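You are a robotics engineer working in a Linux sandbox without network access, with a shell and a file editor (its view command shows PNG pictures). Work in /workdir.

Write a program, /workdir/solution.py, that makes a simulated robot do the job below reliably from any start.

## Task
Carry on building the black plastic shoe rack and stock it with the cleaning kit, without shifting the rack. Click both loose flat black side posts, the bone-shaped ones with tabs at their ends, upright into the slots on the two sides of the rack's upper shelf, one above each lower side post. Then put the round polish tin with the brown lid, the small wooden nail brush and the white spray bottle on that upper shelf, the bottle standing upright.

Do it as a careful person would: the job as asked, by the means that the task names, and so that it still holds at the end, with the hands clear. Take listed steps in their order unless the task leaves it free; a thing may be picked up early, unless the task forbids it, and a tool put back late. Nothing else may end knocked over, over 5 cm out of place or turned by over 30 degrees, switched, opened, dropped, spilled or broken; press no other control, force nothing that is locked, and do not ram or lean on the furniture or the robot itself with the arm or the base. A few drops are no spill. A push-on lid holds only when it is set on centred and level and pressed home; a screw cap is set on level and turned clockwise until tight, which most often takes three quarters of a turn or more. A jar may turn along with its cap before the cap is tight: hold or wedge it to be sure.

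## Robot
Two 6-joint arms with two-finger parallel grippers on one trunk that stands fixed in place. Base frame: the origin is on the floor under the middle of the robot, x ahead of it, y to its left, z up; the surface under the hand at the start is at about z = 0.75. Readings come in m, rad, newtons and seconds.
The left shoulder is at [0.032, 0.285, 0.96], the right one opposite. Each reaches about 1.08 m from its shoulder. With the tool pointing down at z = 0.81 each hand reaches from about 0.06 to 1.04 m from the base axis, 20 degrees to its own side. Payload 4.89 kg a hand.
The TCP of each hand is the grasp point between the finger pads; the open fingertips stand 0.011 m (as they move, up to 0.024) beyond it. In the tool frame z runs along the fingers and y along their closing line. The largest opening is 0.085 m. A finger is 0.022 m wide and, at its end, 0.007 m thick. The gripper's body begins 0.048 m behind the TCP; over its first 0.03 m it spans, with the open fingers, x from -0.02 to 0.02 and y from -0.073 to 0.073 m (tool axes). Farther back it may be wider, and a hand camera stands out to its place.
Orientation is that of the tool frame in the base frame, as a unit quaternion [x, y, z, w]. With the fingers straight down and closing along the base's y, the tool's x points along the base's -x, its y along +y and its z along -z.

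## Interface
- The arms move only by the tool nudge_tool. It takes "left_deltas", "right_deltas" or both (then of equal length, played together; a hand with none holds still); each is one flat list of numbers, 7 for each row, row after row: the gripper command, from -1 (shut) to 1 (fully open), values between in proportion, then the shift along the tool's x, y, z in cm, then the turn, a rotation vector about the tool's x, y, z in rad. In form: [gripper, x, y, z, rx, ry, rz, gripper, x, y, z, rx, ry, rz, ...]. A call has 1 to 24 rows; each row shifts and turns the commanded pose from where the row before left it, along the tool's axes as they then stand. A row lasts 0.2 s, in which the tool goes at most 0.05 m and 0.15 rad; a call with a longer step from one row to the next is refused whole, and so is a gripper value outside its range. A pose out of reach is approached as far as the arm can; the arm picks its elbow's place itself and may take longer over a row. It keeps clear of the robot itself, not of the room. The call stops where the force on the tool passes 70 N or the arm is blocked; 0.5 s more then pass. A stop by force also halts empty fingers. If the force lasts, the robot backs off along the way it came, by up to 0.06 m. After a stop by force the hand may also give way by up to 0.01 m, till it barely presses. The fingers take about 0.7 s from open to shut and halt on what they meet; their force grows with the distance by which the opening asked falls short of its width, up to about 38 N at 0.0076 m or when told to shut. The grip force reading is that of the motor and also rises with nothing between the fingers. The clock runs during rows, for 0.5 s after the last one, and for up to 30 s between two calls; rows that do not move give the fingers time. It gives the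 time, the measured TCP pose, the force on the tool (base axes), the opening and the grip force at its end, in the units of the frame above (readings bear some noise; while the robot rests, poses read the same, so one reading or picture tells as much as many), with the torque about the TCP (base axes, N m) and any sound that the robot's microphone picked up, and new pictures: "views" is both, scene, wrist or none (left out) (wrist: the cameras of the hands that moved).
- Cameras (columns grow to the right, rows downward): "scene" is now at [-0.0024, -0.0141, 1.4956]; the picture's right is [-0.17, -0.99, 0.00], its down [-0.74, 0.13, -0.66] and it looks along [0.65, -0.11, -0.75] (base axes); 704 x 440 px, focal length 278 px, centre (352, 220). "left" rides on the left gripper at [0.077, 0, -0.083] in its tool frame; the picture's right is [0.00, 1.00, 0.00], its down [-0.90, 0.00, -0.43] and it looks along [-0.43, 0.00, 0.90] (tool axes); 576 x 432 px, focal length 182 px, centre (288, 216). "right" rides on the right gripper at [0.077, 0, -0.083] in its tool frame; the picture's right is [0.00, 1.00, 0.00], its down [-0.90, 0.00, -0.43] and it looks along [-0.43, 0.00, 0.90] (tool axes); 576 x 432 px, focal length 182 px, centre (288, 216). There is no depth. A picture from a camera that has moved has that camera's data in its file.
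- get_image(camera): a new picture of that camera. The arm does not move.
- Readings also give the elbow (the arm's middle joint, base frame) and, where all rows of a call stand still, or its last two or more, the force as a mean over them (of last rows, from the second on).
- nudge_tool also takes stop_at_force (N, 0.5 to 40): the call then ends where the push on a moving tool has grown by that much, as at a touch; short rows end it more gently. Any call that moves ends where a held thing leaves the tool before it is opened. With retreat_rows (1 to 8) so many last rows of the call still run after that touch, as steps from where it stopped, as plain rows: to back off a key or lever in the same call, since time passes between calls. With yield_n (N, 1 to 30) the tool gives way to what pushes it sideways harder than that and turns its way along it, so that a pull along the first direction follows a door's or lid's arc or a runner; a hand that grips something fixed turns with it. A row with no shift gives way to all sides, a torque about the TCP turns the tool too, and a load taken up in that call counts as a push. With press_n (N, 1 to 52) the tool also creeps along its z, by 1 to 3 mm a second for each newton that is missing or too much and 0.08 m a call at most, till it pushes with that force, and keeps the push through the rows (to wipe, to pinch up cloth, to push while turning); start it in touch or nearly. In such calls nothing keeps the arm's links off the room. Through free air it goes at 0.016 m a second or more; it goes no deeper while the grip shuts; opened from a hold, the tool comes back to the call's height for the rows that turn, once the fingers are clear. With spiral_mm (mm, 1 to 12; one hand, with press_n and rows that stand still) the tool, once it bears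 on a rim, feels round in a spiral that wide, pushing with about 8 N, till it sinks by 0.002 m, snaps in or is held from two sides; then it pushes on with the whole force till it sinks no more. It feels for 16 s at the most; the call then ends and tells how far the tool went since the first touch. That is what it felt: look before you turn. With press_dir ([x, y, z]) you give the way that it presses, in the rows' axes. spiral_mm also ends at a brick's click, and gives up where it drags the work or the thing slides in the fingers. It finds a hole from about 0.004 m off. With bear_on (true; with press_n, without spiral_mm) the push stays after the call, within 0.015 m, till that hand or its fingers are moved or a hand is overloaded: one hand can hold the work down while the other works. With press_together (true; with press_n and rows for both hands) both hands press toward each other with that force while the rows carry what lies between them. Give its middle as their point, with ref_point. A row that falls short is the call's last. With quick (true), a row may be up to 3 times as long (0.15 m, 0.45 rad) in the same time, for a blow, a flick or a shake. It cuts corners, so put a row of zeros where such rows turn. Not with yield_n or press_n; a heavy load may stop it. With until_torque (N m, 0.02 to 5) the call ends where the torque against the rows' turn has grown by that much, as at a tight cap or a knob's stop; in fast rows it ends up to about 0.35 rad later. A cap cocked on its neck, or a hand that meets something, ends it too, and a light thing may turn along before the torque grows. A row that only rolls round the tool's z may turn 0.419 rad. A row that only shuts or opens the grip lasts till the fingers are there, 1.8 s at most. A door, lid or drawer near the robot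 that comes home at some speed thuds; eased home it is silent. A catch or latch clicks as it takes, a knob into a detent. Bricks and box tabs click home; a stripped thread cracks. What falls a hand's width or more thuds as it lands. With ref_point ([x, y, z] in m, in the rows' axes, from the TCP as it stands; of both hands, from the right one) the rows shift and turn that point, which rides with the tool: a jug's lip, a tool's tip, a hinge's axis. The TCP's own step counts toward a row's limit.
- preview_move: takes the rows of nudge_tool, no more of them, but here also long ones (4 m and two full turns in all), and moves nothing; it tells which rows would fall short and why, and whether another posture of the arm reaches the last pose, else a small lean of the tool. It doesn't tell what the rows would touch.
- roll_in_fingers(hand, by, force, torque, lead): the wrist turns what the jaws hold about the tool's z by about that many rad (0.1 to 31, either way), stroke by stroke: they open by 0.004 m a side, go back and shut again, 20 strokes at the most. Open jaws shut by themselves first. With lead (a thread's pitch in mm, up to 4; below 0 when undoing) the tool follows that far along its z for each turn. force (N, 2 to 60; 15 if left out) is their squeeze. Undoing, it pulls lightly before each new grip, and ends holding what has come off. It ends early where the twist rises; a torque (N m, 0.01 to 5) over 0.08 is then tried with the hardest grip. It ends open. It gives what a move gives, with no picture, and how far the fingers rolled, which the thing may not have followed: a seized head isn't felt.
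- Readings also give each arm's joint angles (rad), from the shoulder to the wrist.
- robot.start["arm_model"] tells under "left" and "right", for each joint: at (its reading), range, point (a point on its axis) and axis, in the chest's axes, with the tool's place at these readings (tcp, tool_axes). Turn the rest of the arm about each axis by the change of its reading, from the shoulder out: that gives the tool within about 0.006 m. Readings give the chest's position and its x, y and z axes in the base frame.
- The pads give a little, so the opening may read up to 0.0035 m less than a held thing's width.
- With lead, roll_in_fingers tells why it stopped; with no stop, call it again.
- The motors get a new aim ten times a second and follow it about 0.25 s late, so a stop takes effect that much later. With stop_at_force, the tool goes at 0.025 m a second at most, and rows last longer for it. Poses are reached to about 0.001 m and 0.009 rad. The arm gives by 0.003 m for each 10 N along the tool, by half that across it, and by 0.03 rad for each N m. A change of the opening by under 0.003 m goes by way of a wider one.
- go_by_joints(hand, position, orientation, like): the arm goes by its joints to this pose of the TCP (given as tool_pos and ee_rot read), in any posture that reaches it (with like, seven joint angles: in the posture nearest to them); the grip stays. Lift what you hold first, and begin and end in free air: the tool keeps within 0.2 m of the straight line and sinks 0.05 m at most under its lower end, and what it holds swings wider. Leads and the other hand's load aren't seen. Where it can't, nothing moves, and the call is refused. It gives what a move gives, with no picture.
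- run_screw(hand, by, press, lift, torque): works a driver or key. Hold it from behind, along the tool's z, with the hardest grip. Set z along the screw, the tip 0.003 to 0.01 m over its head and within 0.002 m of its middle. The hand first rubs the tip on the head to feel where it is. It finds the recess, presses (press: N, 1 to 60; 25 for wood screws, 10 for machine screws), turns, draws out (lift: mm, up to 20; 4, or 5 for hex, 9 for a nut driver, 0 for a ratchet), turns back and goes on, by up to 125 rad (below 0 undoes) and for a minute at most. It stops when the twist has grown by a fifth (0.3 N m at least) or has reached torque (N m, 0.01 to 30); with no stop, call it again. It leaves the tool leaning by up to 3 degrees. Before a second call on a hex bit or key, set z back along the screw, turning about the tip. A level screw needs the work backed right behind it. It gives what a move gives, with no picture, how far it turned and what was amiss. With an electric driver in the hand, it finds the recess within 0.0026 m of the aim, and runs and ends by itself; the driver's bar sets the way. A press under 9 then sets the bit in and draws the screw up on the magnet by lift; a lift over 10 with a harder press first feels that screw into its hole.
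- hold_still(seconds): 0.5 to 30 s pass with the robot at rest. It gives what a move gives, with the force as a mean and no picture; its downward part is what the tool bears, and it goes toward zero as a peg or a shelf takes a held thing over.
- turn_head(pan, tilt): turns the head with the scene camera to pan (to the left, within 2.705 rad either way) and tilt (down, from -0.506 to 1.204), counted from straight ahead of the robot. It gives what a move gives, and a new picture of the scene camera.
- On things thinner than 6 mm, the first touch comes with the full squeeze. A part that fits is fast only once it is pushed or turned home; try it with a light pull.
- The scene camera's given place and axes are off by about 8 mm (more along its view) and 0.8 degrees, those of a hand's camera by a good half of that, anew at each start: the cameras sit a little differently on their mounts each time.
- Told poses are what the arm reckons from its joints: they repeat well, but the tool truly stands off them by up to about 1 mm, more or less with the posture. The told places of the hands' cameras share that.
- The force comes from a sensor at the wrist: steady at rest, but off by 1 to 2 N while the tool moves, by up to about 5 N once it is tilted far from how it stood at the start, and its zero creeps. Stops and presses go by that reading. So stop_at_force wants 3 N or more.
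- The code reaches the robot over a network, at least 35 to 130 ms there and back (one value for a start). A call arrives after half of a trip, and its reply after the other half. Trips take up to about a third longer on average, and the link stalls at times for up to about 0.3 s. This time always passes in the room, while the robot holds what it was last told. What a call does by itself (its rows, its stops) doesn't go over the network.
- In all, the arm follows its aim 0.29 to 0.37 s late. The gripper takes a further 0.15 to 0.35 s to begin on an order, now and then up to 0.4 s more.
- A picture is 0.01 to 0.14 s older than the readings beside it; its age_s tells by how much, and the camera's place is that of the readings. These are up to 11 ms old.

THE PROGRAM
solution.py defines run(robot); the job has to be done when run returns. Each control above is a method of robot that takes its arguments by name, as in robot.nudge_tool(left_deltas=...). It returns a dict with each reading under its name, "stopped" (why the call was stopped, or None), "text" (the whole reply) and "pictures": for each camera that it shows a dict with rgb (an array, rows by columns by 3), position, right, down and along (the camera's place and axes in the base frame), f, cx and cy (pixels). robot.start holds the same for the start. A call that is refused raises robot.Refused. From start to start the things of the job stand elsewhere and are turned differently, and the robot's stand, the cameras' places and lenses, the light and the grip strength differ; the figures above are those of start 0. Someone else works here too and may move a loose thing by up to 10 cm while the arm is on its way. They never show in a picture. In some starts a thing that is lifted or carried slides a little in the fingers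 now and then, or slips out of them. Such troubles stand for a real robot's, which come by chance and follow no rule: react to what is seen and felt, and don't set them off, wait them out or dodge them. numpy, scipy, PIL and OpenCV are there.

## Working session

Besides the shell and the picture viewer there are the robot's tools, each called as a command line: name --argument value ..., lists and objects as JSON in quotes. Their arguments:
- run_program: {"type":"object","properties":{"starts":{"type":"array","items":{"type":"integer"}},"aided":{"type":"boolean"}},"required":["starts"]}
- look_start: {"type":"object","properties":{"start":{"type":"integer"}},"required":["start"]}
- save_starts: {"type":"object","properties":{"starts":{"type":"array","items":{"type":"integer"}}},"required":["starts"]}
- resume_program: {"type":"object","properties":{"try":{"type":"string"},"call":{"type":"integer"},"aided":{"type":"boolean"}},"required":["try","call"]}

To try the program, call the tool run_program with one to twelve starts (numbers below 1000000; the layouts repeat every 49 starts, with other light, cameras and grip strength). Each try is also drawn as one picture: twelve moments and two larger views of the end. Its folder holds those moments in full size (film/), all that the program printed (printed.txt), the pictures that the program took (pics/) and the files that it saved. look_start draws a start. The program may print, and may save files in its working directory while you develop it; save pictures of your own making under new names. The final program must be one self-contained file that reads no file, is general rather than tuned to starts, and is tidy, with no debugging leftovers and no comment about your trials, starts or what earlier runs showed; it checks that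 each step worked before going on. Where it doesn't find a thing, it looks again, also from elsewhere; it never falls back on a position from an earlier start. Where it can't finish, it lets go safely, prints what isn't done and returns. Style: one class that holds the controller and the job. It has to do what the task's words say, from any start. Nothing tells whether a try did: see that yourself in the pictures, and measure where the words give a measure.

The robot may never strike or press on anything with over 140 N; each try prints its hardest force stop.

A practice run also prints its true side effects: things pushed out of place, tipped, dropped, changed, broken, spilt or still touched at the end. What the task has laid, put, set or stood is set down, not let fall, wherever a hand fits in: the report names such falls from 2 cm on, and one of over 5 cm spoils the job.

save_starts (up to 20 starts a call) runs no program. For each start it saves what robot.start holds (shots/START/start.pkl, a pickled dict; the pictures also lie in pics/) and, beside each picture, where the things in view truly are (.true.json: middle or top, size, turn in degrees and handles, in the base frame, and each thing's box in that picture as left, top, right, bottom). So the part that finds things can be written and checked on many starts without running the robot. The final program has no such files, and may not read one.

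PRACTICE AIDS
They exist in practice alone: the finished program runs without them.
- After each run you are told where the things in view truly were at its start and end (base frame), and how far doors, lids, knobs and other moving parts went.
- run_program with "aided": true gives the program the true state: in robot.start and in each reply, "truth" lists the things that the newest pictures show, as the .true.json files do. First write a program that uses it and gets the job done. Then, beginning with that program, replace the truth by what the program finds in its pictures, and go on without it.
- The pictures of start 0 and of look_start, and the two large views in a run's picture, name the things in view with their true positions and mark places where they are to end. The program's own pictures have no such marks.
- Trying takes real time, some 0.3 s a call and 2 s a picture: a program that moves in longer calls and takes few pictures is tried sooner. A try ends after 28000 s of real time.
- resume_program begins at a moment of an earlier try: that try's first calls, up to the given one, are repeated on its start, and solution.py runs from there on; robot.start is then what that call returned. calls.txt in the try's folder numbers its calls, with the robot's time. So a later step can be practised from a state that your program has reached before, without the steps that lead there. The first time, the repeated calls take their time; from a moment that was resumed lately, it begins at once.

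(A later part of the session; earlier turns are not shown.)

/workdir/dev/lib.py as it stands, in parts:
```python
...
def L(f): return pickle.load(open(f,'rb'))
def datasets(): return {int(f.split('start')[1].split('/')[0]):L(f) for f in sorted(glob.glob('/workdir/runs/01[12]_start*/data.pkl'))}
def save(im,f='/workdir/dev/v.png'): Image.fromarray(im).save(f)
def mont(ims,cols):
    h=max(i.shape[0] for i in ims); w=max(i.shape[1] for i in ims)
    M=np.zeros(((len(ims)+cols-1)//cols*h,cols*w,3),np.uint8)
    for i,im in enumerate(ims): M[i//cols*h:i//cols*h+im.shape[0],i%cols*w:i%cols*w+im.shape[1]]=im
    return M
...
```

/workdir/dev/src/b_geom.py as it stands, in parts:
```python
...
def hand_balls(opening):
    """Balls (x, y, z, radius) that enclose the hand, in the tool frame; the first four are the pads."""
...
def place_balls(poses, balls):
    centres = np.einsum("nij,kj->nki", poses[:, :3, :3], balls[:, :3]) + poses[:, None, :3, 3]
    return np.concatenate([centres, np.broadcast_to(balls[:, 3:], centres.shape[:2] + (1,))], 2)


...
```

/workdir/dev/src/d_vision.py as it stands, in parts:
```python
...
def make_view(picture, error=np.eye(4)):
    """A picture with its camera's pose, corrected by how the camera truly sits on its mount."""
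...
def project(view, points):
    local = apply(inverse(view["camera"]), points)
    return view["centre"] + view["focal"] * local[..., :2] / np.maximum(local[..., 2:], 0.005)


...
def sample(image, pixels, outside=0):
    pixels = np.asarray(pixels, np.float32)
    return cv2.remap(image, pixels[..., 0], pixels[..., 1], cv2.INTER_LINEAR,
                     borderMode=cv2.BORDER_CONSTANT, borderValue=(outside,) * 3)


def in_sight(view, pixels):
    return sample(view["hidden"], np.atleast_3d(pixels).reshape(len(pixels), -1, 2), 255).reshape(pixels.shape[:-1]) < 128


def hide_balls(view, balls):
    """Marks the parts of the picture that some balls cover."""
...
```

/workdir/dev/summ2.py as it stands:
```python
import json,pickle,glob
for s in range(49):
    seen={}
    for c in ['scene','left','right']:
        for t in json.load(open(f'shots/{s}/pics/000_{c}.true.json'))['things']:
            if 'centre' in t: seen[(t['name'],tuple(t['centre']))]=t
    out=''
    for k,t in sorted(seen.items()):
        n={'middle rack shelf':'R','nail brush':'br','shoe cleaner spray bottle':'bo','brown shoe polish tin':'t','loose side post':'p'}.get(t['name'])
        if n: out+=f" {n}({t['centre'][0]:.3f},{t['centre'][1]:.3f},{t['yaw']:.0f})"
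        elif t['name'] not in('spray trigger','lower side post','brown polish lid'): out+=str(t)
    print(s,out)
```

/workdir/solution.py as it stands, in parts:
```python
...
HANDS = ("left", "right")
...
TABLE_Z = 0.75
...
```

```bash
cd /workdir/dev; ls src; tail -50 src/d_vision.py; python3 summ2.py | cut -c1-200 | head -60
```

```text
a_head.py
b_geom.py
c_shapes.py
d_vision.py
e_class_motion.py
    edges = apply(inverse(CAMERA_MOUNT), edges)
    across = np.arange(-10, 10.1, 1)
    frame, _ = scan(view, view["grey"], edges, view["camera"], move_grid(across, across, np.arange(-18, 19, 1.5)), gap=3)
    frame, found, _ = fit(view, view["grey"], edges, frame, (3, 3, 3, 0.8, 0.8, 0.8), (6, 4, 3, 2, 2), faint=8)
    return inverse(frame) @ view["camera"], found


def spot(view, image, look, level, centre, reach):
    """Poses at which a thing's plan stands out in a map of the picture, the likeliest first."""
    corners = np.vstack(look.shape)
    size = np.hypot(corners[:, 0], corners[:, 1]).max()
    cell = max(0.003, size / 24)
    steps = np.arange(-reach - size, reach + size, cell)
    places = np.stack(np.meshgrid(centre[0] + steps, centre[1] + steps), -1)
    pixels = project(view, np.dstack([places, np.full(places.shape[:2], level + look.rest + look.shape[0][:, 2].mean())]))
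    depth = np.clip(220 - sample(image, pixels), 0, 130) * in_sight(view, pixels)
    half = int(size / cell) + 5
    scores = []
    for yaw in look.headings:
        plan = np.zeros((2 * half + 1,) * 2, np.float32)
        for part in look.shape:
            hull = cv2.convexHull(np.int32(16 * (apply(turn(z=yaw), part)[:, :2] / cell + half)))
            cv2.fillConvexPoly(plan, hull, 1, cv2.LINE_8, 4)
        if look.shape is LABEL:
            plan = cv2.dilate(plan, np.ones((7, 7)))
        window = cv2.dilate(plan, cv2.getStructuringElement(cv2.MORPH_ELLIPSE, (9, 9)))
        plan = window * (plan - plan.sum() / window.sum())
        mean, square = (cv2.filter2D(depth ** power, -1, window / window.sum()) for power in (1, 2))
        scores.append(cv2.filter2D(depth, -1, plan) / np.sqrt(np.sum(plan ** 2) * window.sum())
                      / np.sqrt(np.maximum(square - mean ** 2, 0) + 10 ** 2))
    best = np.max(scores, 0)
    peaks = np.argwhere((best == cv2.dilate(best, np.ones((half, half)))) & (best > 0.2))
    return [shift(*places[i, j], level + look.rest) @ turn(z=look.headings[np.argmax([s[i, j] for s in scores])])
            for i, j in sorted(peaks, key=lambda at: -best[tuple(at)])[:4]]


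def settle(view, image, look, guess):
    """Fits a thing that rests on a level surface near a guess; returns what fit returns."""
    wide = {id(LABEL): 36, id(RACK): 72}.get(id(look.shape), 8)
    moves = move_grid(*[np.linspace(-wide, wide, 25)] * 2)
    turns = {id(POST): (-4, 0, 4, 176, 180, 184), id(LABEL): look.headings, id(RACK): range(-12, 13, 4)}
    guesses = [guess @ turn(z=yaw) for yaw in turns.get(id(look.shape), [0])]
    if look.shape is LABEL:
        middle = apply(guess, [0, -0.0253, 0])
        guesses = [shift(*middle) @ turn(z=heading(g)) @ shift(y=0.0253) for g in guesses]
        guesses = [g for g in guesses if apply(inverse(g), view["camera"][:3, 3])[1] < -0.06]
    if not guesses:
        return guess, 0.0, 0.0
    guess = max((scan(view, image, look.shape, g, moves) for g in guesses), key=lambda result: result[1])[0]
    return fit(view, image, look.shape, guess, (8, 8, 0, 0, 0, 8), (4, 3, 2, 2))Traceback (most recent call last):
  File "/workdir/dev/summ2.py", line 5, in <module>
    for t in json.load(open(f'shots/{s}/pics/000_{c}.true.json'))['things']:
                       ~~~~^^^^^^^^^^^^^^^^^^^^^^^^^^^^^^^^^^^^^
FileNotFoundError: [Errno 2] No such file or directory: 'shots/0/pics/000_scene.true.json'
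```

```bash
cd /workdir; cat > dev/lay.py <<'E'
import json,pickle,numpy as np
out={}
for s in range(49):
    T={}
    for c in ('scene','left','right'):
        for t in json.load(open(f'shots/{s}/pics/000_{c}.true.json'))['things']:
            if 'centre' in t: T.setdefault(t['name'],t)
    r=T['middle rack shelf']['centre']; b=T.get('nail brush'); o=T['shoe cleaner spray bottle']
    out[s]=dict(off=(round(r[0]-.842,2),round(r[1]+.127,2)),brush=b and (*b['centre'][:2],b['yaw']),bottle=(*o['centre'][:2],o['yaw']))
    print(s,*out[s].values(),end=' | ' if s%2==0 else '\n')
pickle.dump(out,open('dev/lay.pkl','wb'))
E
python3 dev/lay.py
```

```text
0 (0.0, 0.0) (0.958, 0.113, -87.0) (0.496, -0.115, 30.0) | 1 (0.0, 0.05) (0.93, 0.25, -147.0) (0.483, 0.018, 45.0)
2 (0.0, 0.05) (0.806, 0.195, 144.0) (0.571, -0.092, 27.0) | 3 (0.0, 0.05) (0.971, 0.129, -70.0) (0.391, -0.203, -6.0)
4 (0.0, 0.0) (0.842, 0.313, 33.0) (0.58, -0.182, -37.0) | 5 (-0.05, 0.05) (0.721, 0.361, -67.0) (0.56, -0.1, -74.0)
6 (0.0, 0.05) (0.745, 0.254, -9.0) (0.541, -0.009, 76.0) | 7 (0.05, 0.05) (0.719, 0.201, -41.0) (0.566, -0.101, -97.0)
8 (-0.05, 0.05) (0.656, 0.201, 87.0) (0.521, -0.062, -110.0) | 9 (0.0, 0.1) (1.007, 0.365, 175.0) (0.426, 0.114, -140.0)
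10 (0.0, 0.05) (0.804, 0.121, -94.0) (0.371, -0.001, -70.0) | 11 (-0.05, 0.05) (0.846, 0.253, -75.0) (0.518, 0.018, -130.0)
12 (-0.05, 0.1) (0.642, 0.242, -21.0) (0.451, -0.146, 158.0) | 13 (0.05, 0.0) (0.732, 0.218, -176.0) (0.724, 0.062, -154.0)
14 (0.0, 0.05) (0.875, 0.179, -21.0) (0.543, 0.037, 74.0) | 15 (0.0, 0.05) (0.816, 0.158, -163.0) (0.437, -0.07, 141.0)
16 (0.05, 0.0) (0.978, 0.253, 7.0) (0.437, -0.033, -112.0) | 17 (0.0, 0.0) (0.759, 0.336, 103.0) (0.434, -0.204, 135.0)
18 (-0.05, 0.05) (0.765, 0.335, 98.0) (0.316, -0.069, -96.0) | 19 (0.05, 0.0) (0.767, 0.159, -126.0) (0.438, -0.2, -162.0)
20 (0.05, 0.0) (0.824, 0.282, 26.0) (0.62, -0.218, 174.0) | 21 (0.05, 0.1) (0.712, 0.289, -158.0) (0.518, 0.154, 149.0)
22 (0.0, 0.0) (0.923, 0.196, 151.0) (0.469, 0.003, -87.0) | 23 (0.0, 0.1) (0.946, 0.174, 50.0) (0.384, -0.039, -116.0)
24 (-0.05, 0.05) (0.617, 0.243, 103.0) (0.558, 0.085, -138.0) | 25 (0.0, 0.1) (0.656, 0.261, -134.0) (0.399, -0.125, 85.0)
26 (0.0, 0.05) (0.862, 0.152, -4.0) (0.487, -0.065, -153.0) | 27 (-0.05, 0.05) (0.678, 0.215, 128.0) (0.525, -0.129, 95.0)
28 (0.0, 0.05) (0.95, 0.324, -63.0) (0.596, -0.088, 162.0) | 29 (0.0, 0.0) (0.889, 0.3, -55.0) (0.429, -0.145, 42.0)
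30 (0.0, 0.0) (0.858, 0.15, -69.0) (0.584, -0.073, 109.0) | 31 (0.0, 0.05) (0.93, 0.194, -177.0) (0.536, -0.033, 130.0)
32 (0.0, 0.0) (0.902, 0.132, 40.0) (0.437, -0.092, -180.0) | 33 (0.05, 0.1) (0.775, 0.241, 62.0) (0.469, -0.071, -76.0)
34 (0.05, 0.0) (0.957, 0.102, 171.0) (0.623, -0.068, -162.0) | 35 (-0.05, 0.05) (0.808, 0.26, 28.0) (0.36, -0.075, -106.0)
36 (0.05, 0.1) (0.852, 0.389, 71.0) (0.596, -0.104, -93.0) | 37 (0.0, 0.05) (0.984, 0.19, -58.0) (0.56, -0.131, 121.0)
38 (0.05, 0.05) (0.903, 0.359, 88.0) (0.626, -0.081, 6.0) | 39 (0.0, 0.1) (0.718, 0.275, -123.0) (0.473, -0.069, -141.0)
40 (0.05, 0.05) (0.793, 0.275, 29.0) (0.662, -0.065, -87.0) | 41 (0.05, 0.05) (1.044, 0.206, 146.0) (0.677, -0.164, -119.0)
42 (-0.05, 0.0) (0.711, 0.37, -116.0) (0.568, -0.144, 27.0) | 43 (0.0, 0.05) (0.849, 0.148, 168.0) (0.39, -0.058, 3.0)
44 (-0.05, 0.05) (0.66, 0.278, -7.0) (0.425, -0.076, 52.0) | 45 (0.0, 0.05) (0.678, 0.19, -180.0) (0.397, -0.209, -170.0)
46 (0.0, 0.1) (0.869, 0.419, 23.0) (0.587, 0.119, 12.0) | 47 (0.05, 0.05) (0.991, 0.123, 128.0) (0.511, 0.049, -96.0)
48 (-0.05, 0.0) (0.971, 0.282, -80.0) (0.523, -0.202, 2.0) | 
```

```bash
cd /workdir/dev; ls ../runs/012_start1 ../runs/012_start1/pics | head -20; head -5 ../runs/012_start1/calls.txt | cut -c1-200; df -h /workdir | tail -1; cat e5.py | tail -30
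```

```text
../runs/012_start1:
calls.txt
data.pkl
film
film.png
pics
printed.txt
solution.py

../runs/012_start1/pics:
000_left.json
000_left.png
000_right.json
000_right.png
000_scene.json
000_scene.png
004_scene.json
004_scene.png
005_scene.json
005_scene.png
1 3.2 s nudge_tool
2 6.8 s nudge_tool
3 8.0 s turn_head
4 8.2 s get_image
5 8.3 s get_image
/dev/vda        252G  2.0G   80G   3% /
    t=np.array([0.67,0.32,0.75])
    b.move('left',t+[0.01,0,0.07],down(0,-0.44)); b.pic('left','tin_top')
    b.move('left',t+[0,0,0.06],down(0,0)); b.pic('left','tin_a')
    b.move('left',t+[0,0,0.018],down(0,0),stop_at_force=5); b.pic('left','tin_b')
    b.setgrip('left',-1); b.pic('left','tin_c')
    b.move('left',t+[0,0,0.05]); b.pic('left','tin_d'); tr(b,'polish')
    b.last=robot.hold_still(seconds=0.5); print(b.last['left_mean force'])
    b.move('left',t+[0,0,0.01],stop_at_force=4,step=0.01)
    b.setgrip('left',1)
    b.move('left',t+[0,0,0.15]); b.pic('left','tin_e'); tr(b,'polish')
    # brush
    t=np.array([0.958,0.113,0.75])
    b.move('left',t+[-0.04,0,0.12],down(0,0)); b.pic('left','br_a')
    b.move('left',t+[0,0,0.08],down(rad(-87),0)); b.pic('left','br_b')
    b.move('left',t+[0,0,0.035],stop_at_force=5)
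    b.setgrip('left',-1); b.pic('left','br_c')
    b.move('left',t+[0,0,0.06]); b.pic('left','br_d'); tr(b,'brush')
    b.move('left',t+[0,0,0.02],stop_at_force=4,step=0.01)
    b.setgrip('left',1)
    b.move('left',t+[-0.03,0,0.12])
    b.move('left',[0.6,0.3,1.1],down(0,0))
    # bottle
    R=down(rad(30),rad(35))
    g=np.array([0.496,-0.115,0.98])
    b.move('right',g-0.1*R[:,2]+[0,0,0.03],R); b.pic('right','bo_a')
    b.move('right',g,R,stop_at_force=5); b.pic('right','bo_b')
    b.setgrip('right',-1); b.pic('right','bo_c');b.pic('scene','bo_cs')
    b.last=robot.hold_still(seconds=0.5); print(b.last['right_mean force'])
    b.move('right',g+[0,0,0.03]); b.pic('right','bo_d'); tr(b,'spray')
    b.last=robot.hold_still(seconds=0.5); print(b.last['right_mean force'])
```

```bash
cd /workdir/dev; cat > t10.py <<'E'
from lib import *
D=datasets(); C=L('cal2.pkl')['err']
def table_outline(views):
    steps=np.arange(-0.9,1.3,0.01)
    places=np.stack(np.meshgrid(steps,steps),-1)
    white=np.zeros(places.shape[:2],bool)
    for view in views:
        pixels=project(view,np.dstack([places,np.full(white.shape,TABLE_Z)]))
        rgb=sample(view['rgb'],pixels)
        white|=in_sight(view,pixels)&(rgb.min(2)>165)&(np.ptp(rgb,axis=2)<20)
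    white=cv2.morphologyEx(np.uint8(white),cv2.MORPH_OPEN,np.ones((5,5)))
    _,labels,stats,_=cv2.connectedComponentsWithStats(white)
    top=labels==1+stats[1:,cv2.CC_STAT_AREA].argmax()
    return white,top,places
ims=[]
for s,d in D.items():
    vs=[]
    for h in HANDS:
        v=make_view(d['home_'+h],C[s,h]); hide_balls(v,place_balls(v['tool'][None],hand_balls(0.085)[:14])[0]); vs.append(v)
    w,t,p=table_outline(vs); im=np.dstack([w*120+t*135]*3).astype(np.uint8)
    o=d['things']['rack'][:2,3]-[0.842,-0.127]; c=lambda x,y:(int(round((x+o[0]+.9)*100)),int(round((y+o[1]+.9)*100)))
    cv2.rectangle(im,c(.34,-.8),c(1.04,.42),(255,0,0)); ims.append(cv2.resize(im[:,90:],None,fx=2,fy=2,interpolation=0))
save(mont(ims,6))
E
python3 t10.py
```

```text
(no output)
```

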